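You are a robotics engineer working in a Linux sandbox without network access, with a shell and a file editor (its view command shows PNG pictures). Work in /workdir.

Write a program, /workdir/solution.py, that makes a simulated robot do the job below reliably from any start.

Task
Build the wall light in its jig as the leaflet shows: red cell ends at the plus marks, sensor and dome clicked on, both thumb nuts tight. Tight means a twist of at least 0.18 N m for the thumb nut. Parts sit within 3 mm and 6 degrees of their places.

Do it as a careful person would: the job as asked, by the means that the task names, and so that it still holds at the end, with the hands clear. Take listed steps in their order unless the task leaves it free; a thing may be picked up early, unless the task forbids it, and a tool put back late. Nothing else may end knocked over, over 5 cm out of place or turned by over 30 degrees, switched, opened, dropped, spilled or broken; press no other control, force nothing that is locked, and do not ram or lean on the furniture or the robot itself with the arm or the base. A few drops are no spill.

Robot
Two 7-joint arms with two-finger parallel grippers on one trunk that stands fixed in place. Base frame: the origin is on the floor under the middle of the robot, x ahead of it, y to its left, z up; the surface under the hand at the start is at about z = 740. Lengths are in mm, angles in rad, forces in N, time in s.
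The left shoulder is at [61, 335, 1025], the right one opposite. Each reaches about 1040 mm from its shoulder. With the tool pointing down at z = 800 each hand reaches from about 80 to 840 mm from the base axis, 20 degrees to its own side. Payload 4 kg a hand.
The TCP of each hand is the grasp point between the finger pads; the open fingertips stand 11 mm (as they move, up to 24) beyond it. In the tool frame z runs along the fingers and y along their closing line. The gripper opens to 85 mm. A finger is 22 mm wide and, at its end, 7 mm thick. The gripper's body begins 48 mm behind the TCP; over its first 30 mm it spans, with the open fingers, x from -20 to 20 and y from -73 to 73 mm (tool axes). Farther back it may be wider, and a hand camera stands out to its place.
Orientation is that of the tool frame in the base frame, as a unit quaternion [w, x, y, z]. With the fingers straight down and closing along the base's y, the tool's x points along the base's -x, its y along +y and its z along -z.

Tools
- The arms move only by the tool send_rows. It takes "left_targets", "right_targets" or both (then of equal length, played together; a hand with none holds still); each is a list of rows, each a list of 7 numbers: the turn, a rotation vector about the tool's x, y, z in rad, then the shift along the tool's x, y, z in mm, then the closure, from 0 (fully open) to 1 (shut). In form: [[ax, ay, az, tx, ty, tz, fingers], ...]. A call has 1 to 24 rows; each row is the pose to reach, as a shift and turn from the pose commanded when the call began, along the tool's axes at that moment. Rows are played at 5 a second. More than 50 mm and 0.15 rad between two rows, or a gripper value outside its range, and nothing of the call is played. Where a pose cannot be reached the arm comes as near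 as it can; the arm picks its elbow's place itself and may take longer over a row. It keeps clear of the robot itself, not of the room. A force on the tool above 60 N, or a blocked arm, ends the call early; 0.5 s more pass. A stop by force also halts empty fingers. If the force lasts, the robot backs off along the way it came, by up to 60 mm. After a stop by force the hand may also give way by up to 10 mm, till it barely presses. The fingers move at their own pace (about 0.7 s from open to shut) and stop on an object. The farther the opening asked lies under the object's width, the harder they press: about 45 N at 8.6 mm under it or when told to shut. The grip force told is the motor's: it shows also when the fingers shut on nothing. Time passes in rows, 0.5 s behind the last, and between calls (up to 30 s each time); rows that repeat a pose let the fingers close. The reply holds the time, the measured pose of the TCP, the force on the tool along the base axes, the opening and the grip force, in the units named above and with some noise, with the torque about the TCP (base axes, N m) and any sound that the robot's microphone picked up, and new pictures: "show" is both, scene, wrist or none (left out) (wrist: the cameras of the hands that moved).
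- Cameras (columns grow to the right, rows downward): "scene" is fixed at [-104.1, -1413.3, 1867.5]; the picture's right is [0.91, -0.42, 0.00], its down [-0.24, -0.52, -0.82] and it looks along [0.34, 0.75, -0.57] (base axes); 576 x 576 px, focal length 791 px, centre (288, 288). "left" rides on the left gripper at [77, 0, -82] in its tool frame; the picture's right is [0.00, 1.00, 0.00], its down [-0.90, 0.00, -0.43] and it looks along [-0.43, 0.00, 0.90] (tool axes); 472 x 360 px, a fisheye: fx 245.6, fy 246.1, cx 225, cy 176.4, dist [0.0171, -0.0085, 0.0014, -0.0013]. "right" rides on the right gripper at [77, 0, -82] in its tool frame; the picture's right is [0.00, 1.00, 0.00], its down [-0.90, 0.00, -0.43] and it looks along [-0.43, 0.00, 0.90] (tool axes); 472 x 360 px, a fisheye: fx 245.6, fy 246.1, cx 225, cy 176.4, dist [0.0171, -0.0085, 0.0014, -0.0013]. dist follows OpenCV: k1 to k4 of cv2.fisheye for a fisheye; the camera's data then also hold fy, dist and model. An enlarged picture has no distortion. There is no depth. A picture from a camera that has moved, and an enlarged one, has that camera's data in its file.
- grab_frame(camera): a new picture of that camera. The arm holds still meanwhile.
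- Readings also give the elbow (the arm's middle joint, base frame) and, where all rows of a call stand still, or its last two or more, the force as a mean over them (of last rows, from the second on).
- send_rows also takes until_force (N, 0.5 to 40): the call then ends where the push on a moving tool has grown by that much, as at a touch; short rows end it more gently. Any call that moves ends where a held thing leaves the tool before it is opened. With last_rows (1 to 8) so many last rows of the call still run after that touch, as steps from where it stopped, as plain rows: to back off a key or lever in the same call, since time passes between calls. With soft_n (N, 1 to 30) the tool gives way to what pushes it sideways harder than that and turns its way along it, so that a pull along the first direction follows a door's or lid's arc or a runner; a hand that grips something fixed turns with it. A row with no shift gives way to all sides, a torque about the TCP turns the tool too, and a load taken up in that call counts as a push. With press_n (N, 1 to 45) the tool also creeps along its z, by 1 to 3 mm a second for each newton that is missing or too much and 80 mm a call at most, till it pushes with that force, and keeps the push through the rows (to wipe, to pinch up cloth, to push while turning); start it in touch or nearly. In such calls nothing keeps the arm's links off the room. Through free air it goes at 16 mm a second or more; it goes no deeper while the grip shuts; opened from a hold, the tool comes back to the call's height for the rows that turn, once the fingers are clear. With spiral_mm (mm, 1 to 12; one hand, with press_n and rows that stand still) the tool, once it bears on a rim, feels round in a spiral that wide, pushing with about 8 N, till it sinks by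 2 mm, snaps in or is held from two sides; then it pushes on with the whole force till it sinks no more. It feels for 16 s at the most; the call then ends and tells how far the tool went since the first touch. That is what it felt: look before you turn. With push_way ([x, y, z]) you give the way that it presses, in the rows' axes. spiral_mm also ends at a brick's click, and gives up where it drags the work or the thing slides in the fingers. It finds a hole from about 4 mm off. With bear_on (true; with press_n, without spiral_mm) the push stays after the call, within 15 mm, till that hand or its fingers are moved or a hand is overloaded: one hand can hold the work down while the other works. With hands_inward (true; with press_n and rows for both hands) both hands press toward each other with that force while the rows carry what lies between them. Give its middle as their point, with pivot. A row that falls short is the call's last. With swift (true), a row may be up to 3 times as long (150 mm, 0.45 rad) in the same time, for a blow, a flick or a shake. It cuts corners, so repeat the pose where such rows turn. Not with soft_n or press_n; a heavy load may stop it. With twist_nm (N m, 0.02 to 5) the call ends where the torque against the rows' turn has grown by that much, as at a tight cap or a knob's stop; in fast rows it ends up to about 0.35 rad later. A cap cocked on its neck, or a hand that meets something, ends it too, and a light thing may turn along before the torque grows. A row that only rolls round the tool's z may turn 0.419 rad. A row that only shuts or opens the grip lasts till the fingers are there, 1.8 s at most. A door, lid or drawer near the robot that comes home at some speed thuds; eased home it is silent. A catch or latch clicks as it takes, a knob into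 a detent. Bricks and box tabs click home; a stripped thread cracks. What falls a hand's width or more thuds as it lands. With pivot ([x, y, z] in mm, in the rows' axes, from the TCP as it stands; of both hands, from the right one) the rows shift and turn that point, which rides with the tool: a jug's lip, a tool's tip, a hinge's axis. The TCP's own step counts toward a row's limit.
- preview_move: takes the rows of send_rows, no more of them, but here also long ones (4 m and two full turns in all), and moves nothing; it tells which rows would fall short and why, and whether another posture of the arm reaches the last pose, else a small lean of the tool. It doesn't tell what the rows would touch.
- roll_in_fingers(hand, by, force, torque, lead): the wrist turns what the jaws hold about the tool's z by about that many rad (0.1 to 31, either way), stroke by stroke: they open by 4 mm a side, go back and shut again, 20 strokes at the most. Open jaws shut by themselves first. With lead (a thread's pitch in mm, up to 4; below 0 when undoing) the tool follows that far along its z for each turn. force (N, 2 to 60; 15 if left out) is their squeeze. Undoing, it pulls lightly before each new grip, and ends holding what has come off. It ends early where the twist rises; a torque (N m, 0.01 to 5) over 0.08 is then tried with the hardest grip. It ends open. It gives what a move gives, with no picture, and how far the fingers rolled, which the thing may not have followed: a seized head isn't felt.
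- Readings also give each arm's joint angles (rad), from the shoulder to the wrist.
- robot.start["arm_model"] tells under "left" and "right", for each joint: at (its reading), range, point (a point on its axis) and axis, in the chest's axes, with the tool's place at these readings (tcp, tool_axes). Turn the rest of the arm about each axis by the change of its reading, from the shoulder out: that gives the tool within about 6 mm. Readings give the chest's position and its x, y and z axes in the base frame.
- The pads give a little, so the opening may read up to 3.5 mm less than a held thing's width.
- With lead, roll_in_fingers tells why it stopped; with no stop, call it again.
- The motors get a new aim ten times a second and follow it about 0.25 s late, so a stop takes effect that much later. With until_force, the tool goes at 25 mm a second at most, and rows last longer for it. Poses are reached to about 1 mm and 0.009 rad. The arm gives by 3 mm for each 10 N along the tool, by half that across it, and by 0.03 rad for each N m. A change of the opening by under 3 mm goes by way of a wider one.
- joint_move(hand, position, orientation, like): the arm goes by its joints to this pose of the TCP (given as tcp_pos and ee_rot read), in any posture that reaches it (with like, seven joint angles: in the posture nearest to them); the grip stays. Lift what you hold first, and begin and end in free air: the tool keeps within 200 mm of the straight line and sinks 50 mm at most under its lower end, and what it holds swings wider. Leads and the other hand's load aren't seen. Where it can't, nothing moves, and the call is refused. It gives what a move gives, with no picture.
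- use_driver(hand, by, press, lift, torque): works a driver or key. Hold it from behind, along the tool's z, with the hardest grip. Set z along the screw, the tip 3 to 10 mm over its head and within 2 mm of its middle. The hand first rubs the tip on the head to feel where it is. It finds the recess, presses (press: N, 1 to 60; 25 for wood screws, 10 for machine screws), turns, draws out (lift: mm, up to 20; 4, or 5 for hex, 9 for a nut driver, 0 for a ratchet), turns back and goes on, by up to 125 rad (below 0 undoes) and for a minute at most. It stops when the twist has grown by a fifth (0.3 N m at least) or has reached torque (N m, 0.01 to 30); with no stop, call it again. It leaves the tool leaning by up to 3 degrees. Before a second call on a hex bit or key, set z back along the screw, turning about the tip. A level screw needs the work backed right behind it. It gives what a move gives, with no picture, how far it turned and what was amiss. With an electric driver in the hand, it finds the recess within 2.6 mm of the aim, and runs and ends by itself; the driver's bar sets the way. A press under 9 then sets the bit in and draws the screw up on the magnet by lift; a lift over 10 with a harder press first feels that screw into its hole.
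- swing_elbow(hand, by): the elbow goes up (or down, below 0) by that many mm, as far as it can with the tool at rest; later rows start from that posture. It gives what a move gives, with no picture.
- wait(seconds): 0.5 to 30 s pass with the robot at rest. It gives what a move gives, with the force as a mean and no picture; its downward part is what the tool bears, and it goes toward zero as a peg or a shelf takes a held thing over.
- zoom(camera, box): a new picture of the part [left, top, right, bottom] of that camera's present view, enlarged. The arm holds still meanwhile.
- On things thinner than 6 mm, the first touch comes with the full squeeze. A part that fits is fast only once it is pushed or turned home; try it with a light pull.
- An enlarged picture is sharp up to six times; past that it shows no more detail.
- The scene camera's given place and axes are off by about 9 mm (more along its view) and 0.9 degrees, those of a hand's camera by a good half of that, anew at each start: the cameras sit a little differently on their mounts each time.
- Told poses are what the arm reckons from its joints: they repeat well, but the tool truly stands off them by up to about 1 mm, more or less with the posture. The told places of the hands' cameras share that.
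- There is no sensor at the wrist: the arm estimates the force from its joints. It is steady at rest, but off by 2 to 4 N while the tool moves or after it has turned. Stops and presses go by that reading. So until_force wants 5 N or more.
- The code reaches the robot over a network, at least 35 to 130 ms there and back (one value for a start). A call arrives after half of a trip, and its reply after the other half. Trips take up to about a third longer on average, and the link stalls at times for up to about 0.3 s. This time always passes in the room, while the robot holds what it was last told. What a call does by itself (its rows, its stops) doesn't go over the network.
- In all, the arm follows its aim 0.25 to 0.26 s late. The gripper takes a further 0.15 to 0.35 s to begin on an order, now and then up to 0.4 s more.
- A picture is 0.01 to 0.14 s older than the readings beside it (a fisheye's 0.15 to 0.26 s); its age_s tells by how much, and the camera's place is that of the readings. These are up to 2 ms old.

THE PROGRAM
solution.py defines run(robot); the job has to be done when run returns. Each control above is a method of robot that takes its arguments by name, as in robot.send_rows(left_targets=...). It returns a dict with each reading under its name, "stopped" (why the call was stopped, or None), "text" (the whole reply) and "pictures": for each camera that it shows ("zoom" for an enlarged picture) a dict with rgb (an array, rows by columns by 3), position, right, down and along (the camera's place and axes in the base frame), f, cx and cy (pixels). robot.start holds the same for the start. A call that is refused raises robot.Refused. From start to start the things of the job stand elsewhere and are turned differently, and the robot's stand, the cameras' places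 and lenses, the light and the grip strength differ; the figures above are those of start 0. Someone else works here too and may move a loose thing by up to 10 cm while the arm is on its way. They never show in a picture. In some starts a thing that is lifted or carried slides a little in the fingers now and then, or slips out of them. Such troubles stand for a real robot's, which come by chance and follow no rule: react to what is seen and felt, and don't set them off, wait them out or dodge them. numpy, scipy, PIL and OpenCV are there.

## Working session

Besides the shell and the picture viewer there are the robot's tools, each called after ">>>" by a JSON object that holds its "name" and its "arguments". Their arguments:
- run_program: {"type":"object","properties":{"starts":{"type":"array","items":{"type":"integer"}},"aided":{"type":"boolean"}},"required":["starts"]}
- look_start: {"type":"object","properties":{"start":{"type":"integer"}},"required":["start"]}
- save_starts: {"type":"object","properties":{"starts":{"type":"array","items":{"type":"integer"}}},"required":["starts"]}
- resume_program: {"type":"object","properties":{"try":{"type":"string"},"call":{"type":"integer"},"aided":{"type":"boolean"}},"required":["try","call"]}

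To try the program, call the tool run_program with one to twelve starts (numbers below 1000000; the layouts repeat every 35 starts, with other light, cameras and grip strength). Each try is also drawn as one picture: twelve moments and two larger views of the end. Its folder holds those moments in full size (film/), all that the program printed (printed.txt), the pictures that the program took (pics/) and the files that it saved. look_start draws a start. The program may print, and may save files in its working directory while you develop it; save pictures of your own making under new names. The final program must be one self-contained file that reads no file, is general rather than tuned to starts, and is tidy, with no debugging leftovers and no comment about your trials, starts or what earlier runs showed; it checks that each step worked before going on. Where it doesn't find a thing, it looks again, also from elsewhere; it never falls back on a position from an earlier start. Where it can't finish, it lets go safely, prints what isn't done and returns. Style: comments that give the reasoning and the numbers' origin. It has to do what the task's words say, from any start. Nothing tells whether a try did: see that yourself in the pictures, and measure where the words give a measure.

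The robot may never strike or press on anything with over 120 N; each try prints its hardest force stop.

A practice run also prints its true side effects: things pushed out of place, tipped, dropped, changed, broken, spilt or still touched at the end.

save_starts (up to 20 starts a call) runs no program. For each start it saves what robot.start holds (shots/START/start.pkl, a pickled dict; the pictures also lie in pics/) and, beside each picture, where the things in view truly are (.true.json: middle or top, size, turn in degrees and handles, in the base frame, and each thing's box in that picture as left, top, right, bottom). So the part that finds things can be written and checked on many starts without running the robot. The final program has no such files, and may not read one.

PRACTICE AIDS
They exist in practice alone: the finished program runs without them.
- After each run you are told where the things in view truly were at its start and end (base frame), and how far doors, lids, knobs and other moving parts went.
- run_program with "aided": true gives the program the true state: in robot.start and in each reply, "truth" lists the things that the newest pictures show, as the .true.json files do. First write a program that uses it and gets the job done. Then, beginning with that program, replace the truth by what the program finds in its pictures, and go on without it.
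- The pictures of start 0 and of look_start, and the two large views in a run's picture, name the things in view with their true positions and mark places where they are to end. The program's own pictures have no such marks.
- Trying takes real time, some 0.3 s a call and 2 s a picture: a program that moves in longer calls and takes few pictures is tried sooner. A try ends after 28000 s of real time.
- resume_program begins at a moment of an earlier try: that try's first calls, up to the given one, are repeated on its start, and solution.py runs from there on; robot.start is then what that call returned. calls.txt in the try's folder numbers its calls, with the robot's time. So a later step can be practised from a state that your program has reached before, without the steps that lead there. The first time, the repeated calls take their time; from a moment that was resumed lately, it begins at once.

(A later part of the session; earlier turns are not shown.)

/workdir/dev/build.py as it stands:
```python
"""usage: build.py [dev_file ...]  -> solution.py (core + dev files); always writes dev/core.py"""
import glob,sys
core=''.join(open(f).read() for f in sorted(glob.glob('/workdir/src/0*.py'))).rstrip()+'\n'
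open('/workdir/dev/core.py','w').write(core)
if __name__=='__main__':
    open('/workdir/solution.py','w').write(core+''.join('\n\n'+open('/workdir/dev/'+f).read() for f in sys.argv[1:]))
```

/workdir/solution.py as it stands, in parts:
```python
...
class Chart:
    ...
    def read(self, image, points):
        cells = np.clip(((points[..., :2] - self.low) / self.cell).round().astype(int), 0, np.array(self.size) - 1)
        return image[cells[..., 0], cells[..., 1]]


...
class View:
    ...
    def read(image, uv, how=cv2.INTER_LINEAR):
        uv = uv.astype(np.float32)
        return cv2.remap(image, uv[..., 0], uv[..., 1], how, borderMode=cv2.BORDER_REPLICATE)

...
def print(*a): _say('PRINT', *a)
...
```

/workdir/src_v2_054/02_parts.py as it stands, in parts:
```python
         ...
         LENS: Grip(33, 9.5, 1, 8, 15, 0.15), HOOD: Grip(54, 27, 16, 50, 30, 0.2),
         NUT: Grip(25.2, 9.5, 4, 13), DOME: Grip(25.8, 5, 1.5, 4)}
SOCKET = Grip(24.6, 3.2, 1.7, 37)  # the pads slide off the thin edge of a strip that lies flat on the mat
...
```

```bash
cd /workdir; sed -i 's/DOME: Grip(25.8, 5, 1.5, 4)/DOME: Grip(25.8, 5, 2.4, 4)/' src/02_parts.py; grep -n "DOME: Grip" src/02_parts.py; cat src/01_geometry.py src/03_vision.py
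```

```text
171:         NUT: Grip(25.2, 9.5, 4, 13), DOME: Grip(25.8, 5, 2.4, 4)}
"""Build the sensor wall light in its jig, in the order of the leaflet.

Every part has a model of its edges. The hand cameras first find the parts by colour and outline,
then the model is fitted to a close-up: before the grip, in the hand above the seat, and in the seat
after letting go. Lengths are in mm, angles in rad, forces in N; a pose is a 4 x 4 matrix.
"""
import contextlib
import functools
import itertools
import re
import typing

import cv2
import numpy as np
from numpy.linalg import inv, norm
from scipy import ndimage, sparse
from scipy.spatial import cKDTree
from scipy.spatial.transform import Rotation

UP = np.array([0.0, 0.0, 1.0])


# ---------------------------------------------------------------------------------------- geometry

def pose(shift=(0, 0, 0), turn=(0, 0, 0)):
    """A pose from a position and a rotation, which is a vector or a matrix."""
    turn = np.array(turn, float)
    T = np.eye(4)
    T[:3, :3] = turn if turn.ndim == 2 else cv2.Rodrigues(turn)[0]
    T[:3, 3] = shift
    return T


def flat(x=0.0, y=0.0, z=0.0, yaw=0.0):
    return pose((x, y, z), (0, 0, yaw))


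def nudge(six):
    return pose(six[:3], six[3:6])


def raised(T, height):
    return flat(z=height) @ T


def apply(T, points):
    """Points carried by a pose, or by each of a stack of poses."""
    points = np.asarray(points, float)
    if T.ndim == 2:
        return points @ T[:3, :3].T + T[:3, 3]
    return points @ T[:, :3, :3].transpose(0, 2, 1) + T[:, None, :3, 3]


def unit(v):
    return v / (norm(v, axis=-1, keepdims=True) + 1e-12)


def wrap(angle, period=2 * np.pi):
    return (angle + period / 2) % period - period / 2


def turn_of(T):
    return Rotation.from_matrix(T[:3, :3]).as_rotvec()


def swing(a, b):
    """The shortest turn that takes direction a to direction b."""
    axis = np.cross(a, b)
    return unit(axis) * np.arctan2(norm(axis), np.dot(a, b))


def yaw_of(T):
    return np.arctan2(T[1, 0], T[0, 0])


def tilt_of(T):
    return np.arccos(np.clip(T[2, 2], -1, 1))


def tipped(T):
    return tilt_of(T) > 0.25  # a cell that lies askew on its rack has up to 0.2


def close(a, b, distance, angle):
    return norm(a[:3, 3] - b[:3, 3]) < distance and norm(turn_of(inv(a) @ b)) < angle


def ramp(value, zero, one):
    return np.clip((value - zero) / (one - zero), 0, 1)


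def rect(length, width, z, x=0.0, y=0.0):
    return np.array([[x + a * length / 2, y + b * width / 2, z] for a, b in ((1, -1), (1, 1), (-1, 1), (-1, -1))])


def disc(diameter, z, x=0.0, y=0.0, n=32):
    """A polygon whose sides touch the circle, since edges are sampled at the middle of the sides."""
    a = np.arange(n) * 2 * np.pi / n
    r = diameter / 2 / np.cos(np.pi / n)
    return np.c_[x + r * np.cos(a), y + r * np.sin(a), np.full(n, z)]


class Chart:
    """A grid over a part of the bench: rows run along x, columns along y."""

    def __init__(self, low, high, cell):
        self.low, self.cell = np.array(low[:2], float), cell
        self.size = tuple(4 * np.ceil((high[:2] - self.low) / cell / 4).astype(int))

    def points(self, z):
        return np.dstack([np.moveaxis(np.indices(self.size), 0, -1) * self.cell + self.low, np.full(self.size, z)])

    def fill(self, image, points, value):
        corners = ((points[:, :2] - self.low) / self.cell * 16)[:, ::-1].round().astype(np.int32)
        cv2.fillConvexPoly(image, cv2.convexHull(corners), float(value), shift=4)

    def read(self, image, points):
        cells = np.clip(((points[..., :2] - self.low) / self.cell).round().astype(int), 0, np.array(self.size) - 1)
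        return image[cells[..., 0], cells[..., 1]]


class Shape:
    """Convex solids, and points along their edges, each with the normals of the faces that meet there."""

    def __init__(self, step=1.0):
        self.step = step
        self.solids = []
        self.edges = np.zeros((0, 4, 3))  # point, tangent, normal, normal

    def _sample(self, lines):
        counts = np.clip(np.round(norm(lines[:, 1] - lines[:, 0], axis=1) / self.step), 1, 70).astype(int)
        share = np.concatenate([(np.arange(k) + 0.5) / k for k in counts])[:, None]
        a, b, first, second = np.repeat(lines, counts, 0).transpose(1, 0, 2)
        self.edges = np.r_[self.edges, np.stack([a + share * (b - a), unit(b - a), first, second], 1)]

    def loft(self, *rings, at=None, edges=True, solid=True):
        """Add the solid through these rings, which run anticlockwise and are listed from the bottom up."""
        here = np.array(rings) if at is None else apply(at, rings)
        after = np.roll(here, -1, 1)
        sides = unit(np.cross(after[:-1] - here[:-1], here[1:] - here[:-1]))
        top = np.broadcast_to(unit(np.cross(here[0, 1] - here[0, 0], here[0, 2] - here[0, 1])), here[:1].shape)
        faces = np.concatenate([-top, sides, top])
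        if edges:
            self._sample(np.stack([here, after, faces[:-1], faces[1:]], 2).reshape(-1, 4, 3))
            self._sample(np.stack([here[:-1], here[1:], sides, np.roll(sides, 1, 1)], 2).reshape(-1, 4, 3))
        if solid:
            normals = np.r_[faces[0, :1], sides.reshape(-1, 3), faces[-1, :1]]
            through = np.r_[here[0, :1], here[:-1].reshape(-1, 3), here[-1, :1]]
            self.solids.append((normals, (normals * through).sum(1), here.reshape(-1, 3)))
        return self

    def box(self, length, width, bottom, top, x=0.0, y=0.0, **how):
        return self.loft(rect(length, width, bottom, x, y), rect(length, width, top, x, y), **how)

    def lathe(self, *profile, x=0.0, n=32, **how):
        """Add a round solid; the profile lists (diameter, height)."""
        return self.loft(*[disc(d, z, x, n=n) for d, z in profile], **how)

    def mark(self, ring, at=np.eye(4)):
        """Add an outline that lies on a face: a hole or a print."""
        ring = apply(at, ring)
        up = np.broadcast_to(at[:3, 2], ring.shape)
        self._sample(np.stack([ring, np.roll(ring, -1, 0), up, 0 * up], 1))
        return self

    def include(self, other, at):
        """Add another shape at a pose."""
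        edges = other.edges @ at[:3, :3].T
        edges[:, 0] += at[:3, 3]
        self.edges = np.r_[self.edges, edges]
        for normals, offsets, corners in other.solids:
            turned = normals @ at[:3, :3].T
            self.solids.append((turned, offsets + turned @ at[:3, 3], apply(at, corners)))

    def hides(self, points, eye):
        """Which points lie behind one of the solids, seen from the eye."""
        way = unit(eye - points)
        hidden = np.zeros(len(points), bool)
        for normals, offsets, corners in self.solids:
            middle = corners.mean(0)
            near = np.flatnonzero((way @ (eye - middle)) ** 2
                                  > ((eye - middle) ** 2).sum() - ((corners - middle) ** 2).sum(1).max())
            rate = way[near] @ normals.T
            cut = (offsets - 0.05 - points[near] @ normals.T) / np.where(abs(rate) < 1e-9, 1e-9, rate)
            hidden[near] |= np.where(rate < 0, cut, 0).max(1, initial=0) < np.where(rate >= 0, cut, 1e9).min(1)
        return hidden

    def outline(self, eye):
        """Points and tangents of the silhouettes and creases that the eye sees, and of marks not seen edge-on."""
        point, _, first, second = self.edges.transpose(1, 0, 2)
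        way = unit(eye - point)
        a, b = (way * first).sum(1) > 0.12 * ~second.any(1), (way * second).sum(1) > 0
        seen = self.edges[(a != b) | (a & ((first * second).sum(1) < 0.82)), :2]
        return seen[~self.hides(seen[:, 0], eye)]


# ------------------------------------------------------------------------------------------ vision

def doubled(way):
    """Directions as vectors of twice their angle, since an edge runs both ways."""
    return np.stack([way[..., 0] ** 2 - way[..., 1] ** 2, 2 * way.prod(-1)], -1)


class View:
    """A picture from a hand camera, with the tool's pose and opening and the camera's pose on the tool."""

    def __init__(self, picture, hand, width, mount):
        self.hand, self.width, self.pose = hand, width, hand @ mount
        self.rgb = np.asarray(picture['rgb'], np.float32)
        self.focal = np.array([picture['f'], picture.get('fy', picture['f'])])
        self.centre = np.array([picture['cx'], picture['cy']])
        self.fisheye = picture['dist'] if picture.get('model') == 'fisheye' else None
        # The square root evens out the grain, so that edges between dark faces count too.
        self.tones = cv2.GaussianBlur(np.sqrt(self.rgb + 8) * 16, (0, 0), 0.8)

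    def pixels(self, q):
        """Where points given in the camera's frame show."""
        if self.fisheye is None:
            return q[..., :2] / np.maximum(q[..., 2:], 1e-3) * self.focal + self.centre
        r = norm(q[..., :2], axis=-1, keepdims=True) + 1e-9
        t = np.minimum(np.arctan2(r, q[..., 2:]), 1.5)
        return q[..., :2] / r * t * np.polyval([*self.fisheye[::-1], 1], t * t) * self.focal + self.centre

    def project(self, points):
        return self.pixels(apply(inv(self.pose), points))

    def scale(self, points):
        """Pixels to a mm at these points."""
        return self.focal[0] / np.median(norm(points - self.pose[:3, 3], axis=-1))

    def at_height(self, at, z):
        """A measured pose moved to its known height along the line from the camera to the pads,
        since along that line both the camera's place and a thing's distance are least sure."""
        line = (self.hand @ PAD_SIDE - self.pose)[:3, 3]
        return pose(line * (z - at[2, 3]) / line[2]) @ at

    def shows(self, points, covers=()):
        """Which points are in the picture and not behind the hand or one of the covers (shape, pose)."""
        uv = self.project(points)
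        clear = (uv > 3).all(1) & (uv < np.array(self.rgb.shape[1::-1]) - 4).all(1)
        if self.fisheye is not None:
            clear &= norm((uv - self.centre) / self.focal, axis=1) < 1.05  # the lens ends here
        for shape, at in [(hand_shape(round(self.width)), self.hand), *covers]:
            back = inv(at)
            clear[clear] = ~shape.hides(apply(back, points[clear]), apply(back, self.pose[:3, 3]))
        return clear

    def outline(self, shape, at, covers=()):
        edges = shape.outline(apply(inv(at), self.pose[:3, 3]))
        return edges[self.shows(apply(at, edges[:, 0]), covers)]

    @staticmethod
    def read(image, uv, how=cv2.INTER_LINEAR):
        uv = uv.astype(np.float32)
        return cv2.remap(image, uv[..., 0], uv[..., 1], how, borderMode=cv2.BORDER_REPLICATE)

    def levelled(self, spot, half, cell):
        """This view as a camera in the same place would have it looking straight down, cut to a square round
        a spot. In it a thing keeps its looks as it moves sideways."""
        chart, eye = Chart(spot - half, spot + half, cell), self.pose[:3, 3]
        row, column = (eye[:2] - chart.low) / cell
        smooth = cv2.GaussianBlur(self.rgb, (0, 0), 0.4 * cell * self.scale(spot))
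        picture = dict(rgb=self.read(smooth, self.project(chart.points(spot[2]))),
                       f=(eye[2] - spot[2]) / cell, cx=column, cy=row)
        return View(picture, self.hand, self.width, inv(self.hand) @ pose(eye, [[0, 1, 0], [1, 0, 0], [0, 0, -1]]))

    def trace(self, edges, seen_at):
        """Pixels and directions of the edges of a shape whose pose in the camera's frame is seen_at."""
        uv = self.pixels(apply(seen_at, edges[:, 0]))
        return uv, unit(self.pixels(apply(seen_at, edges[:, 0] + 0.1 * edges[:, 1])) - uv)

    def mat(self):
        """The colour of the bench's green mat in this picture, if it shows."""
        r, g, b = self.rgb.transpose(2, 0, 1)
        green = (g > 1.3 * r + 5) & (g > b)
        return np.median(self.rgb[green], 0) if green.mean() > 0.02 else None

    def grain(self):
        """The way the edges run at each pixel, doubled; near 1 long at a clear edge."""
        gx, gy = (cv2.Sobel(self.tones, -1, a, 1 - a, scale=1 / 8) for a in (1, 0))
        xx, yy, xy = (gx * gx).sum(2), (gy * gy).sum(2), (gx * gy).sum(2)
        field = np.dstack([yy - xx, -2 * xy]) / (cv2.dilate(xx + yy, None) + 9)[..., None]
        field[[0, -1]] = field[:, [0, -1]] = 0
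        return field

    def discount(self, known):
        """Take out of the grain what known things (shape, pose) account for, lest it support something else."""
        field = np.zeros_like(self.grain)
        for k, (shape, at) in enumerate(known):
            radius = int(1.2 * self.scale(at[:3, 3]) + 1)
            for uv, way in zip(*self.trace(self.outline(shape, at, known[:k] + known[k + 1:]), inv(self.pose) @ at)):
                cv2.circle(field, uv.round().astype(int).tolist(), radius, doubled(way).tolist(), -1)
        self.grain -= field * (field * self.grain).sum(2, keepdims=True).clip(0)

    def support(self, edges, poses, blur=0.0):
        """For each pose, how well edges in the picture run along these edges: 0 by chance, 1 at best."""
        field = cv2.GaussianBlur(self.grain, (0, 0), blur) if blur else self.grain
        uv, way = self.trace(edges, inv(self.pose) @ poses)
        return (self.read(field, uv) * doubled(way)).sum(-1).mean(-1)

    def match(self, edges, seen_at, reach):
        """Search across each edge for the picture's edge: its pixels, the normals, and weights."""
        uv, way = self.trace(edges, seen_at)
        across = way[:, ::-1] * [1, -1]
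        steps = np.arange(-np.ceil(reach) - 1.5, np.ceil(reach) + 1.6, 0.5)
        line = uv[:, None] + steps[:, None] * across[:, None]
        profile = sum(self.read(self.tones, line + a * way[:, None], cv2.INTER_CUBIC) for a in (-1.5, 0, 1.5)) / 3
        slope = norm(profile[:, 2:] - profile[:, :-2], axis=2)
        before, here, after, steps = slope[:, :-2], slope[:, 1:-1], slope[:, 2:], steps[2:-2]
        peaks = np.where((here >= before) & (here > after), here, 0)
        best = np.argmax(peaks / (peaks + 8) * np.exp(-1.1 * (steps / reach) ** 2), 1)
        before, here, after = (a[np.arange(len(best)), best] for a in (before, peaks, after))
        offset = steps[best] + np.clip(0.25 * (after - before) / np.maximum(2 * here - before - after, 1e-6), -1, 1)
        return uv + offset[:, None] * across, across, here ** 2 / (here ** 2 + 25)


def adjust(sights, spread, reaches, start=None):
    """Robust least squares on edges. A sight is (view, edges, function from the unknowns to the shape's
    pose in the camera's frame); `spread` is how far each unknown is expected to be off zero."""
    spread = np.array(spread, float)
    x = np.zeros(len(spread)) if start is None else np.array(start, float)
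    free = np.flatnonzero(spread)
    for reach in reaches:
        matches = [view.match(edges, seen_at(x), reach) for view, edges, seen_at in sights]

        def misses(y):
            return np.concatenate([((view.pixels(apply(seen_at(y), edges[:, 0])) - uv) * across).sum(1)
                                   for (view, edges, seen_at), (uv, across, _) in zip(sights, matches)])
        miss, trust = misses(x), np.concatenate([m[2] for m in matches])
        slopes = np.array([(misses(x + 1e-3 * np.diag(spread)[k]) - miss) / 1e-3 for k in free]).T
        step = np.zeros(len(free))
        for _ in range(6):
            # Neighbouring points err alike, so ten of them count as one.
            weight = 0.1 * trust / (1 + ((miss + slopes @ step) / (reach / 3.5)) ** 2)
            step = -np.linalg.solve(slopes.T @ (slopes * weight[:, None]) + np.eye(len(free)),
                                    slopes.T @ (weight * miss) + x[free] / spread[free])
        x[free] += step * spread[free]
    return x


def nudges(six):
    poses = np.tile(np.eye(4), (len(six), 1, 1))
    poses[:, :3, 3], poses[:, :3, :3] = six[:, :3], Rotation.from_rotvec(six[:, 3:]).as_matrix()
    return poses


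def search(seen, guess, spans):
    """The nudge within +-spans (shifts, then turns) with most support, from a coarse grid to ever finer ones.
    The grid lies along the principal directions of motion in the picture, so its steps are alike in pixels."""
    seen = [(view, edges[::len(edges) // 150 + 1], len(edges)) for view, edges in seen]
    probes = guess @ nudges(np.r_[np.zeros((1, 6)), 0.01 * np.diag(spans)])
    uv = np.concatenate([view.project(apply(probes, edges[:, 0])) for view, edges, _ in seen], 1)
    axes, extents, _ = np.linalg.svd((uv[1:] - uv[0]).reshape(6, -1) / 0.01 / np.sqrt(uv.shape[1]), full_matrices=False)
    limits = abs(axes).sum(0) * extents
    step = 1.5
    while np.prod(2 * np.round(limits / step) + 1) > 3000:
        step *= 1.15
    best, counts = np.zeros((1, 6)), np.round(limits / step)
    while step > 0.9:
        moves = np.stack(np.meshgrid(*[np.arange(-n, n + 1) for n in counts]), -1).reshape(-1, 6)
        shares = np.unique((best[:, None] + moves * step / (extents + 1e-9) @ axes.T).reshape(-1, 6).round(6), axis=0)
        shares = shares[abs(shares).max(1) < 1.25]
        poses = guess @ nudges(shares * spans)
        score = sum(weight * view.support(edges, poses, 0.35 * step) for view, edges, weight in seen)
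        best = shares[np.argsort(-score)[:30]]
        step /= 2
        counts = np.minimum(np.round(limits / step), 1)
    return best[0] * spans


def fit(views, shape, guess, spread, spans=None, covers=()):
    """The pose near `guess` at which the shape best fits the views, and the support that it has there.
    With `spans` a search comes first, since the edges alone pull only from a few pixels off."""
    def outlines(at):
        found = [(view, view.outline(shape, at, covers)) for view in views]
        return [(view, edges) for view, edges in found if len(edges) >= 12]
    seen, x = outlines(guess), np.zeros(6)
    if seen and spans is not None:
        x = search(seen, guess, np.array(spans, float))
        seen = outlines(guess @ nudge(x))
    if not seen:
        return guess, 0.0
    sights = [(view, edges, lambda y, T=inv(view.pose) @ guess: T @ nudge(y)) for view, edges in seen]
    at = guess @ nudge(adjust(sights, spread, (5, 4, 3, 2, 2), x))
    return at, np.average([view.support(edges, at[None])[0] for view, edges in seen],
                          weights=[len(edges) for _, edges in seen])


def fit_lengthwise(views, shape, guess, covers):
    """A long part's sides fit anywhere along it, and its holes or LEDs every 31 mm: find where most of it fits."""
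    def evidence(result):
        return (result[1] - 0.3) * sum(len(view.outline(shape, result[0], covers)) for view in views)
    return max((fit(views, shape, guess @ flat(shift), (9, 1, 1, 0.01, 0.01, 0.01), (13, 1, 0, 0, 0, 0), covers)
                for shift in range(-93, 94, 31)), key=evidence)
```

```bash
cd /workdir; cat src/04_find.py
```

```text
# ---------------------------------------------------------------------------------- finding things

MAT = np.float32([58, 100, 86])  # the green of the bench's mat in average light
TIPS = np.linspace(0, np.pi, 13)  # tilts that are tried: the edges pull a fit in from half such a step


class Thing:
    """A thing on the bench, with a score for how surely it is what it seems."""

    def __init__(self, kind, at, score=2.5):
        self.kind, self.pose, self.score = kind, at, score

    @property
    def middle(self):
        return apply(self.pose, (0, 0, self.kind.height / 2))

    @property
    def points(self):
        return apply(self.pose, self.kind.shape.edges[::3, 0])

    def covers(self, point, margin=0.0):
        hull = cv2.convexHull(apply(self.pose, self.kind.corners)[:, :2].astype(np.float32))
        return cv2.pointPolygonTest(hull, (float(point[0]), float(point[1])), True) > -margin


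def top_view(views, chart, z):
    """The views as one picture of the plane at height z, each spot taken from those that see it nearest and
    steepest. The mat serves as a colour card, which undoes exposure and colour cast."""
    points = chart.points(z)
    total, weights = np.zeros(points.shape), np.full(chart.size, 1e-30)
    for view in views:
        seen = view.shows(points[::4, ::4].reshape(-1, 3)).reshape(chart.size[0] // 4, -1)
        seen = cv2.erode(seen.astype(np.uint8), None).repeat(4, 0).repeat(4, 1)
        gain = 1.0 if view.mat is None else MAT / view.mat
        ray = points - view.pose[:3, 3]
        weight = seen * (300 * ray[..., 2] ** 2 / norm(ray, axis=2) ** 3) ** 10
        total += view.read(view.rgb, view.project(points)) * gain * weight[..., None]
        weights += weight
    return (total / weights[..., None]).astype(np.float32)


def colours(top):
    """How far each spot of a top view has each colour. The mat reads warm -0.25, cool -0.07, light 81."""
    r, g, b = top.transpose(2, 0, 1)
    warm, cool, light = (r - g) / (r + g + 10), (b - g) / (b + g + 10), top.mean(2)
    plain = ramp(warm, -0.14, -0.07) * ramp(warm, 0.13, 0.07) * ramp(abs(cool), 0.14, 0.08)
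    contrast = cv2.morphologyEx(light, cv2.MORPH_GRADIENT, np.ones((3, 3)))
    mat = ramp(warm, -0.1, -0.16) * ramp(cool, 0.03, -0.01)
    mat_cool = cv2.blur(mat * cool, (31, 31)) / (cv2.blur(mat, (31, 31)) + 1e-3)
    return {
        'mat': mat,
        'plain': plain,
        'black': plain * ramp(light, 115, 90) * (light > 0),
        'grey': plain * ramp(light, 175, 145) * (light > 0),
        'haze': plain * ramp(light, 100, 115),
        'pale': plain * ramp(light, 110, 135),
        'white': plain * ramp(light, 140, 175),
        'glitter': plain * ramp(contrast / (light + 60), 0.12, 0.3),
        'resin': ramp(warm, -0.05, -0.1) * ramp(cool - mat_cool, -0.005, -0.03),
        'yellow': ramp(cool, -0.2, -0.3) * ramp(warm, -0.05, 0) * ramp(warm, 0.2, 0.14),
        'orange': ramp(warm, 0.1, 0.16) * ramp(cool, -0.05, -0.1),
        'red': ramp(warm, 0.12, 0.22) * ramp(cool, -0.14, -0.08),
        'blue': ramp(cool, 0.06, 0.13)}


def outlines_like(kind, maps, chart, count):
    """Up to `count` (score, x, y, yaw) where the kind's colours fill its outline and end there."""
    shrink = 2 if kind.radius > 60 else 1
    cell = chart.cell * shrink
    half = 2 * cell * np.ceil((kind.radius + 14) / cell / 2)
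    stamp = Chart((-half, -half), (half, half), cell)
    names = {name for name, _ in kind.paint if name}
    rim = kind.paint[0][0] if kind.paint[0][0] in ('yellow', 'orange', 'blue') else 'plain'
    bench = bench_outline(maps['mat'])[::shrink, ::shrink]
    maps = {name: cv2.blur(maps[name], (shrink, shrink))[::shrink, ::shrink] for name in names | {rim}}
    turns = int(np.clip(kind.radius, 24, 90) / kind.ways) if kind.ways else 1
    yaws, scores = np.arange(turns) * 2 * np.pi / max(kind.ways, 1) / turns, []
    for yaw in yaws:
        patches = np.zeros(stamp.size, np.uint8)
        for k, (_, outline) in enumerate(kind.paint, 1):
            stamp.fill(patches, apply(flat(yaw=yaw), outline), k)
        away = cv2.distanceTransform((patches == 0).astype(np.uint8), cv2.DIST_L2, 3) * cell
        areas = [(rim, (away > 3) & (away < 11))] + [(name, patches == k) for k, (name, _) in enumerate(kind.paint, 1) if name]
        spill, *filled = [cv2.filter2D(maps[name], -1, area / area.sum()).clip(0) for name, area in areas]
        scores.append(np.prod(filled, 0) ** (1 / len(filled)) * (1 - spill))
    best, found = np.max(scores, 0) * bench, []
    while len(found) < count and best.max() > 0.2:
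        i, j = np.unravel_index(best.argmax(), best.shape)
        found.append((best[i, j], *(chart.low + cell * np.array([i, j])), yaws[np.argmax([s[i, j] for s in scores])]))
        cv2.circle(best, (int(j), int(i)), int(max(18, kind.radius / 2) / cell), 0, -1)
    return found


def best_views(views, kind, at, count):
    """The views that show most of a thing, and largest."""
    points = apply(at, kind.shape.edges[::7, 0])
    worth = np.array([view.shows(points).mean() ** 3 * view.scale(points) for view in views])
    return [views[k] for k in np.argsort(-worth)[:count] if worth[k] > 0.5 * worth.max()]


def right_colour(views, kind, at):
    """Whether a thing has its kind's colour where it seems to lie. Nut, cup and dome have much the same outline;
    in units of the mat's brightness a nut is dark all over (up to 0.8), the dome is light all over (from 1.6),
    and a cup's mirror is both (under 1.1 and over 1.25). From the side they are darker."""
    inside = np.concatenate([disc(d, kind.height - (9 if kind in (CELL, SENSOR) else 2), n=2 * d) for d in (8, 11, 14, 16)])
    if kind in TURNED:  # any two long edges might be such a part's sides
        inside = inside * (*kind.corners.max(0)[:2] / 9, 0) + GRIPS[kind].middle * UP
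    inside = apply(at, inside)
    for view in views:
        shown = view.shows(inside)
        if view.mat is None or shown.mean() < (0.4 if kind in TURNED else 1):
            continue
        rgb = view.read(view.rgb, view.project(inside[shown])[None])
        dark, light = np.percentile(rgb.sum(2) / view.mat.sum(), (10, 90))
        seen = NUT if light < 1.03 else DOME if dark > 1.35 else CUP
        if kind in (NUT, CUP, DOME) and seen is not kind and (not tipped(at) or (kind, seen) not in ((CUP, NUT), (DOME, CUP))):
            return False
        shares = colours(rgb * (MAT / view.mat))
        if kind in (SENSOR, CELL, HOOD) and sum(shares[name].mean() for name, _ in kind.paint if name) < 0.15:
            return False
        if kind in (LENS, STRIP) and shares['mat'].mean() > 0.3:
            return False
        if kind is SENSOR and tipped(at) and unit((view.pose - at)[:3, 3]) @ at[:3, 2] > 0.3:  # only its cap tells which way up
            cap = view.read(view.rgb, view.project(apply(at, disc(4, kind.height)))[None])
            if colours(cap * (MAT / view.mat))['orange'].mean() > 0.7:
                return False
    return True


def bench_outline(mat):
    """The hull of the mat in a top view; beyond the bench's edge lie things of all colours."""
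    inside = np.zeros(mat.shape, np.uint8)
    spots = cv2.findNonZero(cv2.morphologyEx((mat > 0.5).astype(np.uint8), cv2.MORPH_OPEN, np.ones((9, 9))))
    return inside if spots is None else cv2.fillConvexPoly(inside, cv2.convexHull(spots), 1)


def find_things(views, wanted, chart, table):
    """Things lying on the bench as they usually do, the likeliest first; `wanted` counts them by kind."""
    maps = functools.cache(lambda z: colours(top_view(views, chart, table + z)))
    found = []
    for kind, count in wanted.items():
        for score, x, y, yaw in outlines_like(kind, maps(37 if kind is HOOD else 10), chart, count + 3):
            guess = flat(x, y, table + RESTS_AT.get(kind, 0), yaw)
            seen = best_views(views, kind, guess, 2)
            turn = 11 / kind.radius * bool(kind.ways)
            # The case's outline doesn't tell which end has the board's bay; its inside does.
            at, support = max((fit(seen, kind.shape, guess @ flat(yaw=flip), (9, 9, 1, 0, 0, turn), (9, 9, 0, 0, 0, turn))
                               for flip in ((0, np.pi) if kind is CASE else (0,))), key=lambda result: result[1])
            if score + support / kind.crisp > 1 and right_colour(seen[:1], kind, at):
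                found.append(Thing(kind, raised(at, guess[2, 3] - at[2, 3]), score + support / kind.crisp))
    kept = []
    for thing in sorted(found, key=lambda thing: -thing.score):
        rivals = [other for other in kept if {other.kind, thing.kind} != {RACK, CELL}]
        if not any(other.covers(thing.middle) or thing.covers(other.middle) for other in rivals):
            kept.append(thing)
    return kept


def strange_spots(view, kind, things, chart, table):
    """Where something of about this kind's size lies on the mat that is none of the known things."""
    points = chart.points(table + 8)
    top = top_view([view], chart, table + 8)
    known = np.zeros(view.rgb.shape[:2], np.uint8)
    for thing in things:
        cv2.fillConvexPoly(known, cv2.convexHull(view.project(thing.points).astype(np.int32)), 1)
    mat, unknown = colours(top)['mat'], view.read(cv2.dilate(known, None), view.project(points)) == 0
    strange = (mat < 0.5) & (top[..., 1] > 0) & unknown & (bench_outline(mat) > 0)
    patches, count = ndimage.label(ndimage.binary_opening(strange, np.ones((3, 3))))
    usual = cv2.contourArea(cv2.convexHull(kind.corners[:, :2].astype(np.float32))) / chart.cell ** 2
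    return [points[patches == k].mean(0) for k in range(1, count + 1) if 0.2 < (patches == k).sum() / usual < 3]


def postures(kind):
    """The turns in which a fallen part is looked for. A small one may lie any way up, a long one lies level."""
    def turns(count, ways=1):
        return np.arange(count // ways) * 2 * np.pi / count
    if kind.radius < 30:
        angles = [(yaw, tip, spin) for tip in TIPS for yaw in turns(int(23 * np.sin(tip)) + 1)
                  for spin in turns(24, kind.ways or 24)]
    else:
        rolls = turns({LENS: 2, HOOD: 4, STRIP: 6}.get(kind, 1))  # the thin strip may lean against something
        angles = [(yaw, roll, np.pi / 2) for roll in rolls for yaw in turns(2 * int(kind.radius), kind.ways)]
        angles += [(0, tip * np.pi / 2, 0) for tip in BOTH if kind is CELL]
    return Rotation.from_euler('ZYZ', angles).as_matrix()


def clarity(kind, at):
    """A nut's black edges get less than the usual support in a shadow, and its fluted side gets still less."""
    return 1 if kind is not NUT else 0.65 if tipped(at) else 0.8


def locate(views, kind, spot, heights, known, possible):
    """A thing of this kind in any posture near a spot, with its middle at one of the heights, or None. The
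    outline of each posture is slid over each view; the best matches of all views together are then fitted."""
    cell, reach = max(1.0, kind.radius / 60), 30 + kind.radius / 4
    across = np.arange(-reach, reach, 1.5 * cell)
    middles = np.stack(np.meshgrid(spot[0] + across, spot[1] + across, heights), -1).reshape(len(across), -1, 3)
    levelled = [view.levelled(spot, kind.radius + reach + 15, cell) for view in views]
    for view in views + levelled:
        view.discount(known)
    fields = [(view, cv2.GaussianBlur(view.grain, (0, 0), 1.0), view.project(middles)) for view in levelled]
    guesses = []
    for turn in postures(kind):
        at, score = pose(spot, turn) @ flat(z=-kind.height / 2), 0
        for view, field, where in fields:
            uv, way = view.trace(kind.shape.outline(apply(inv(at), view.pose[:3, 3])), inv(view.pose) @ at)
            uv = (uv - view.project(spot)).round().astype(int)
            stamp = np.zeros((2 * abs(uv).max() + 1,) * 2 + (2,), np.float32)
            stamp[tuple(uv.T[::-1] + len(stamp) // 2)] = doubled(way)
            score += view.read(sum(cv2.filter2D(field[..., k], -1, stamp[..., k]) for k in (0, 1)) / norm(stamp), where)
        guesses.append((score.max(), pose(middles.reshape(-1, 3)[score.argmax()] - spot) @ at))
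    ranked = [at for _, at in sorted(guesses, key=lambda guess: -guess[0])]
    # A round outline matches more by chance than an angular one, so each tilt gets its turn.
    guesses = [at for tip in TIPS for at in [at for at in ranked if abs(tilt_of(at) - tip) < 0.1][:4]]
    spans = None if kind.radius < 30 else (6, 6, 10, 0.5 * (kind is not CELL), 0.3, 0.03)
    best, most = None, 0
    for guess in guesses:
        at = fit(views, kind.shape, guess, (5, 5, 5, 0.2, 0.2, 0.2), spans)[0] if spans else guess
        for seen in (levelled, views):
            at, support = fit(seen, kind.shape, at, (5, 5, 5, 0.2, 0.2, 0.2), covers=known)
        if kind.radius > 100 and support > 0.5 * kind.crisp:
            at = fit_lengthwise(views, kind.shape, at, known)[0]
            at, support = fit(views, kind.shape, at, (5, 5, 5, 0.2, 0.2, 0.2), (3, 3, 10, 0.1, 0.16, 0.02), known)
        thing = Thing(kind, at, 1 + support / kind.crisp)
        shown, whole = (sum(len(view.outline(kind.shape, at, covers)) for view in views) for covers in (known, ()))
        evidence = (support - (0.3 if kind is LENS else 0.1)) * shown  # a lens's cones show faintly through it too
        enough = clarity(kind, at) * (0.6 * kind.crisp if kind.radius > 40 else max(0.7 * kind.crisp, 0.34))
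        if support > enough and shown > 0.4 * whole and evidence > most and possible(thing) and right_colour(views, kind, at):
            best, most = thing, evidence
    return best


def mount_from_pads(view):
    """The camera's pose on the tool as far as a close-up of the shut pads tells it: all but its tilt."""
    pads = view.hand @ PAD_SIDE
    pads = pads @ nudge(search([(view, np.r_[PADS.edges, FINGERS.edges][:, :2])], pads, np.array([16, 10, 14, 0, 0, 0])))
    sight = view, PADS.edges[:, :2], lambda x: inv(view.pose) @ pads @ nudge(x)
    return PAD_SIDE @ inv(pads @ nudge(adjust([sight], (9, 9, 9, 0.015, 0.015, 0.015), (9, 7, 5, 4, 3, 2)))) @ view.pose


def calibrate(mounts, close_ups, rounds, jig):
    """Both cameras' poses on their tools: the pads fix a camera to its hand, and its tilt
    follows from the jig, which is level and in the same place in every view."""
    def sight(k, view, edges, at):
        return view, edges, lambda x: inv(view.hand @ mounts[k] @ nudge(x[6 * k:])) @ at(x)
    sights = []
    for k, close_up in enumerate(close_ups):
        sights += [sight(k, close_up, PADS.edges[:, :2], lambda x, pads=close_up.hand @ PAD_SIDE: pads)] * 3
        for pair in rounds:
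            edges = pair[k].outline(JIG.shape, jig)
            if len(edges) > 150:
                sights.append(sight(k, pair[k], edges, lambda x: jig @ nudge(x[12:])))
    x = adjust(sights, [4, 4, 4, 0.015, 0.015, 0.015] * 2 + [5, 5, 0.5, 0, 0, 0.02], (8, 6, 5, 4, 3, 3, 2, 2))
    return [mount @ nudge(x[6 * k:]) for k, mount in enumerate(mounts)]
```

```bash
cd /workdir; cat src/07_bench.py
```

```text
# --------------------------------------------------------------------------------------- the bench

SHOWS = 0.3  # in a close-up a thing's edges get a support of 0.45 to 0.8 where it is, and up to 0.2 by chance


class Bench:
    """What lies where, and the looks that it takes to know."""

    def __init__(self, robot):
        self.call = Link(robot)
        self.arms = [Arm(self.call, robot.start, side) for side in ('left', 'right')]
        self.table = 740.0
        self.chart = Chart((180, -660), (1060, 720), 2)  # all that the hands can reach
        self.room_map, self.foreign = np.full(self.chart.size, 1000.0), np.zeros(self.chart.size, bool)
        self.fixed, self.loose = [], []
        self.mistaken = []  # things that a close-up didn't bear out

    def carrier(self, kind):
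        return next(thing for thing in self.fixed if thing.kind is kind)

    def relief(self, spot, but=None, half=200):
        things = [thing for thing in self.fixed + self.loose if thing is not but]
        return Relief(things, spot, half, self.table, self.room)

    def room(self, points):
        """How far points are from the walls and from the leaflet, which leans back by over 0.6 of its height."""
        return self.chart.read(self.room_map, points - np.clip(points[..., 2:] - self.table, 0, 100) * (0.6, 0, 0))

    def covers(self, thing):
        """What may hide a thing from a camera."""
        return [(other.kind.shape, other.pose) for other in self.fixed + self.loose if other is not thing
                and other.pose[2, 3] + other.kind.height > thing.pose[2, 3] + 2
                and norm(other.middle - thing.middle) < other.kind.radius + thing.kind.radius + 30]

    def measure(self, view, thing, spread, spans):
        """A thing's pose in a close-up, and the support that it has there."""
        at, support = fit([view], thing.kind.shape, thing.pose, spread, spans, self.covers(thing))
        if thing.kind is CELL:
            (plus, minus), = view.read(view.rgb, view.project(apply(at, [(26, 0, 18), (-26, 0, 18)]))[None]) @ (1, -1, 0)
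            at = at @ flat(yaw=np.pi * (minus > max(plus, 0) + 25))  # the edges hardly tell which end is red
        return at, support

    def register(self, view, spot, part):
        """Correct a view's pose so that the jig and all that is seated in it, behind a loose part, show where they are
        known to be. Together they can't be taken for each other. Gives the error of arm and camera at that spot."""
        lamp, known = Shape(), flat(*spot)
        for thing in self.fixed:
            lamp.include(thing.kind.shape, inv(known) @ thing.pose)
        seen, support = fit([view], lamp, known, (2, 2, 1, 0.002, 0.002, 0.008), (5, 5, 1.5, 0, 0, 0), [(part.kind.shape, part.pose)])
        if support < 0.6 * SHOWS:
            raise Failed('the lamp does not show in its jig as it should')
        error = seen @ inv(known)
        view.pose, view.hand = inv(error) @ view.pose, inv(error) @ view.hand
        return error

    def travel(self, arm, goal):
        arm.go(plan_travel(arm, goal, self.table + 118, self.room), swift=True)  # the fingertips pass 25 mm over the studs

    def park(self, arm):
        rest = hand_pose((400, 430 * arm.sign, self.table + 150), -0.3 * arm.sign)
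        with contextlib.suppress(Failed):
            if not close(arm.pose, rest, 30, 1):
                self.travel(arm, rest)
        if not close(arm.pose, rest, 30, 1):
            arm.untangle(rest)
        elif arm.tangled:
            with contextlib.suppress(Failed):
                arm.untangle(rest)

    def clear_of(self, arm):
        """Get an arm ready to move, with the other one out of its way."""
        for other in self.arms:
            if other is not arm or arm.tangled:
                self.park(other)

    def look_with_both(self, x, y, z, yaw, opening):
        routes = {}
        for arm in self.arms:
            arm.asked = opening
            routes[arm] = arm.line(arm.aim, hand_pose((x, arm.sign * y, z), -arm.sign * yaw), 60, 0.3)
        count = max(map(len, routes.values())) + 2
        reply = self.call('send_rows', swift=True, show='wrist', **{
            f'{arm.side}_targets': arm.rows(poses + poses[-1:] * (count - len(poses))) for arm, poses in routes.items()})
        for arm, poses in routes.items():
            arm.follow(reply, poses[-1])
        return [arm.view(reply['pictures'][arm.side]) for arm in self.arms]

    def survey(self):
        """Look over the whole bench, find how the cameras truly sit on the hands, and list the things."""
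        rounds = [[arm.first_view for arm in self.arms], self.look_with_both(400, 300, 990, 2.9, 0)]
        pads = [arm.zoom(apply(arm.pose @ PAD_SIDE, PADS.edges[:, 0]), 14) for arm in self.arms]
        for arm, close_up in zip(self.arms, pads):
            arm.mount = mount_from_pads(close_up)
        rounds.append(self.look_with_both(670, 410, 960, 1.7, 85))

        def find(wanted):
            for pair in rounds:
                for arm, view in zip(self.arms, pair):
                    view.pose = view.hand @ arm.mount
            return find_things(sum(rounds, []), wanted, self.chart, self.table)
        for x, y, yaw in ((670, 170, 1.9), (520, 200, 1.2), (400, 250, 0.5)):
            rounds.append(self.look_with_both(x, y, 960, yaw, 85))
            jigs = [jig for jig in find({JIG: 1}) if jig.score > 1.2]
            if jigs:
                break
        else:
            raise Stuck('the jig is nowhere to be seen')
        for arm, mount in zip(self.arms, calibrate([arm.mount for arm in self.arms], pads, rounds, jigs[0].pose)):
            arm.mount = mount
        found = find(KIT) + jigs
        for kind, count in KIT.items():
            (self.loose if kind in GRIPS else self.fixed).extend([thing for thing in found if thing.kind is kind][:count])
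        jig = self.carrier(JIG)
        jig.pose = min(alike(JIG, jig.pose), key=lambda at: at[1, 0])  # the leaflet has the board's bay on the right
        for cell, rack in itertools.product(self.loose, self.fixed):
            if cell.kind is CELL and rack.kind is RACK and rack.covers(cell.middle, 5):
                cell.pose = raised(cell.pose, 4)
        self.map_room(sum(rounds, []))

    def map_room(self, views):
        """What is neither mat nor a known thing is not for this job: a neighbour's kit lies at one end of the bench.
        If it is large and runs off the back of the chart, it is a leaflet's stand or a wall."""
        other = (colours(top_view(views, self.chart, self.table))['mat'] < 0.5).astype(np.uint8)
        ours = np.zeros_like(other)
        for thing in self.fixed + self.loose:
            self.chart.fill(ours, apply(thing.pose, thing.kind.corners + 8 * np.sign(thing.kind.corners)), thing.score > 1.4)
        patches = cv2.connectedComponents(cv2.morphologyEx(other & ~ours, cv2.MORPH_OPEN, np.ones((25, 25))))[1]
        beyond = self.chart.points(0)[..., 0] > 350  # nearer than this the views have gaps
        tall = np.isin(patches, patches[-1]) & (patches > 0) & beyond
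        self.room_map = self.chart.cell * (ndimage.distance_transform_edt(~tall) - ndimage.distance_transform_edt(tall))
        other[ndimage.distance_transform_edt(1 - ours) * self.chart.cell < 40] = 0  # tall things smear in a top view
        self.foreign = (cv2.dilate(cv2.erode(other, None), None, iterations=6) > 0) & beyond

    def look_down(self, spot, earlier=()):
        """Bring a camera over a spot, well away from where the earlier views were taken. Gives its arm."""
        def cost(option):
            arm, hand = option
            eye = (hand @ arm.mount)[:3, 3]
            return (arm.strain(hand) + turning(arm, arm.aim, hand) + norm(hand[:3, 3] - arm.aim[:3, 3]) / 300
                    + 6 * norm(hand[:2, 2]) + 20 * ramp(self.room(hand[:3, 3]), 130, 60)
                    + sum(15 * ramp(norm(eye - view.pose[:3, 3]), 130, 30) for view in earlier))
        arm, hand = min(((arm, hand_pose((*spot[:2], self.table), yaw, lean * np.cross(unit(spot - arm.shoulder), UP))
                          @ flat(25, 0, -200)) for arm in self.arms for yaw in np.arange(12) * np.pi / 6
                         for lean in np.linspace(-0.5, 0.5, 5)), key=cost)
        if cost((arm, hand)) > 40:
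            raise Failed('no hand can look at that spot')
        self.clear_of(arm)
        arm.asked = 85
        self.travel(arm, hand)
        return arm

    def examine(self, kind, spot):
        """Look at a spot from two sides for a thing of this kind that isn't known yet, however it lies."""
        relief = self.relief(spot)
        top = self.table - relief.clearance(np.r_[spot[:2], self.table], 25)
        heights = np.arange(self.table + 1, min(top, self.table + 58) + min(kind.radius, 35), 3)
        spot, views = np.r_[spot[:2], heights.mean()], []
        for _ in range(2):
            arm = self.look_down(spot, views)
            views.append(arm.zoom(spot[None], kind.radius + 45) if kind.radius < 100 else arm.frame())
        doubt = 4 + kind.radius / 50

        def possible(thing):
            """It rests on something, and is not a known thing, someone else's, or one twice looked for there in vain.
            A long part may lie across the strip's rests, or across something that has been moved."""
            points = np.r_[thing.points, apply(thing.pose, kind.corners)]
            known, mistaken = (sum(0.5 < other.kind.radius / kind.radius < 2 and norm(other.middle - thing.middle) < 8
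                                   for other in others) for others in (self.fixed + self.loose, self.mistaken))
            foreign = self.chart.read(self.foreign, thing.middle) and (tilt_of(thing.pose) > 0.2 or thing.score < 1.9)
            sunk = points[:, 2].min() < self.table - doubt or self.room(thing.middle) < -5
            afloat = relief.clearance(points, 2).min() > doubt + 14 * (kind.radius > 100)
            on_edge = kind is STRIP and abs(thing.pose[2, 2]) < 0.17  # seen so, it would fit any straight line
            return not (known or mistaken > 1 or foreign or sunk or afloat or on_edge)
        thing = locate(views, kind, spot, heights, self.covers(Thing(kind, flat(*spot[:2], self.table))), possible)
        if not thing:
            return None
        if kind is CELL and abs(thing.pose[2, 0]) < 0.9:  # its roll about its own axis is no matter
            along = thing.pose[:3, 0]
            across = unit(np.cross(UP, along))
            thing.pose = pose(thing.middle, np.c_[along, across, np.cross(along, across)]) @ flat(z=-9)
        underside = apply(thing.pose, kind.corners * (1, 1, 0))[:, 2] - self.table
        if underside.mean() < 2.5 and underside.max() < doubt:  # it stands on the mat
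            thing.pose = flat(*thing.middle[:2], self.table, yaw_of(thing.pose))
        return thing

    def keep_up(self, found):
        """Someone else works here too: a loose thing that shows near its place, and not in it, has been moved."""
        def matched(thing, others):
            return any(norm(other.middle - thing.middle) < 10 for other in others)
        for new in found:
            gone = [old for old in self.loose if old.kind is new.kind and close(old.pose, new.pose, 130, 4) and not matched(old, found)]
            if gone and new.score > 1.6 and not matched(new, self.fixed + self.loose):
                gone[0].pose = new.pose

    def search_for(self, kind, trail):
        """Find a thing that has gone astray: along its trail, then all over the mat, then on jig and rack."""
        jig = self.carrier(JIG)
        trail, glimpsed = np.array(trail[::-1] or [jig.middle]), []

        def thinned(spots, distance):
            kept = []
            for spot in spots:
                if all(norm((spot - other)[:2]) > distance for other in kept):
                    kept.append(spot)
                    yield spot

        def nearest_first(spots):
            return sorted(spots, key=lambda spot: norm((trail - spot)[:, :2], axis=1).min())

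        def on_the_mat(middle):
            try:
                view, chart = self.look_down(middle).frame(), Chart(middle - 230, middle + 230, 2)
            except Failed:
                return []
            things = self.fixed + self.loose
            found = find_things([view], {sort: KIT[sort] for sort in (kind, *(old.kind for old in self.loose))}, chart, self.table)
            self.keep_up([new for new in found if new.kind is not kind])
            upright = [new for new in found if new.kind is kind and new.score > 1.3
                       and not any(old.kind is not RACK and old.covers(new.middle) for old in things)]
            glimpsed.extend(new for new in upright if new.score > 1.7 and not self.chart.read(self.foreign, new.middle)
                            and not any(old.covers(new.middle) for old in self.mistaken))
            spots = [spot for spot in strange_spots(view, kind, things, chart, self.table) if not self.chart.read(self.foreign, spot)]
            spots += [new.middle for new in upright]
            return nearest_first(spot for spot in spots if spot[1] > self.chart.low[1] and self.room(spot) > 0)

        def suspects():
            far = []
            for middle in thinned(trail, 170):
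                for spot in on_the_mat(middle):
                    if norm((trail - spot)[:, :2], axis=1).min() < 115:
                        yield spot
                    else:
                        far.append(spot)
            yield from (spot for spot in trail if any(thing.covers(spot, 10) for thing in self.fixed + self.loose))
            yield from far
            lamp = nearest_first(apply(jig.pose, [(x, 0, 0) for x in range(-125, 126, 50)]))
            yield from lamp if any(jig.covers(spot, 40) for spot in trail[:-1]) else ()
            for middle in nearest_first(np.array([(x, y, self.table) for x in (360, 680) for y in range(-450, 560, 250)])):
                yield from on_the_mat(middle)
            yield from lamp
            yield from (apply(rack.pose, (x, y, 0)) for rack in self.fixed if rack.kind is RACK for x in (-45, 0, 45) for y in (-20, 20))
        for spot in itertools.islice(thinned(suspects(), 22 + kind.radius / 4), 40):
            with contextlib.suppress(Failed):
                thing = self.examine(kind, spot)
                if thing:
                    self.loose.append(thing)
                    return
        if not glimpsed:
            raise Stuck(f'a {kind.name} is nowhere to be seen')
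        self.loose.append(max(glimpsed, key=lambda thing: thing.score))  # it is looked at once more before it is gripped
```

```bash
cd /workdir; cp -r src src_v2_055; cd dev; python build.py; cd ..; python -c "import ast;ast.parse(open('solution.py').read());print('ok')"; wc -l solution.py; grep -n -i -E "open\(|pickle|truth|debug|_say|trial|\bstart [0-9]|run [0-9]" solution.py; grep -n "print(" solution.py; tail -12 solution.py; md5sum solution.py
```

```text
ok
2001 solution.py
1927:                    print(f'A {step.kind.name} has left its seat.')
1956:            print(f'Trying again: {trouble}.')
1962:                print(f'The {step.kind.name} has popped off.')
1983:                print(f'Trying again: {trouble}.')
1998:        print('The wall light is built.')
2000:        print(f'Giving up: {trouble}. Not done:', ', '.join(step.kind.name for step in STEPS if step not in job.done))
            with contextlib.suppress(Failed):
                self.park(arm)


def run(robot):
    job = Job(robot)
    try:
        job.build()
        print('The wall light is built.')
    except (Failed, Stuck) as trouble:
        print(f'Giving up: {trouble}. Not done:', ', '.join(step.kind.name for step in STEPS if step not in job.done))
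    job.withdraw()
0b47885cb82bffb099a13ef4ec982eb2  solution.py
```

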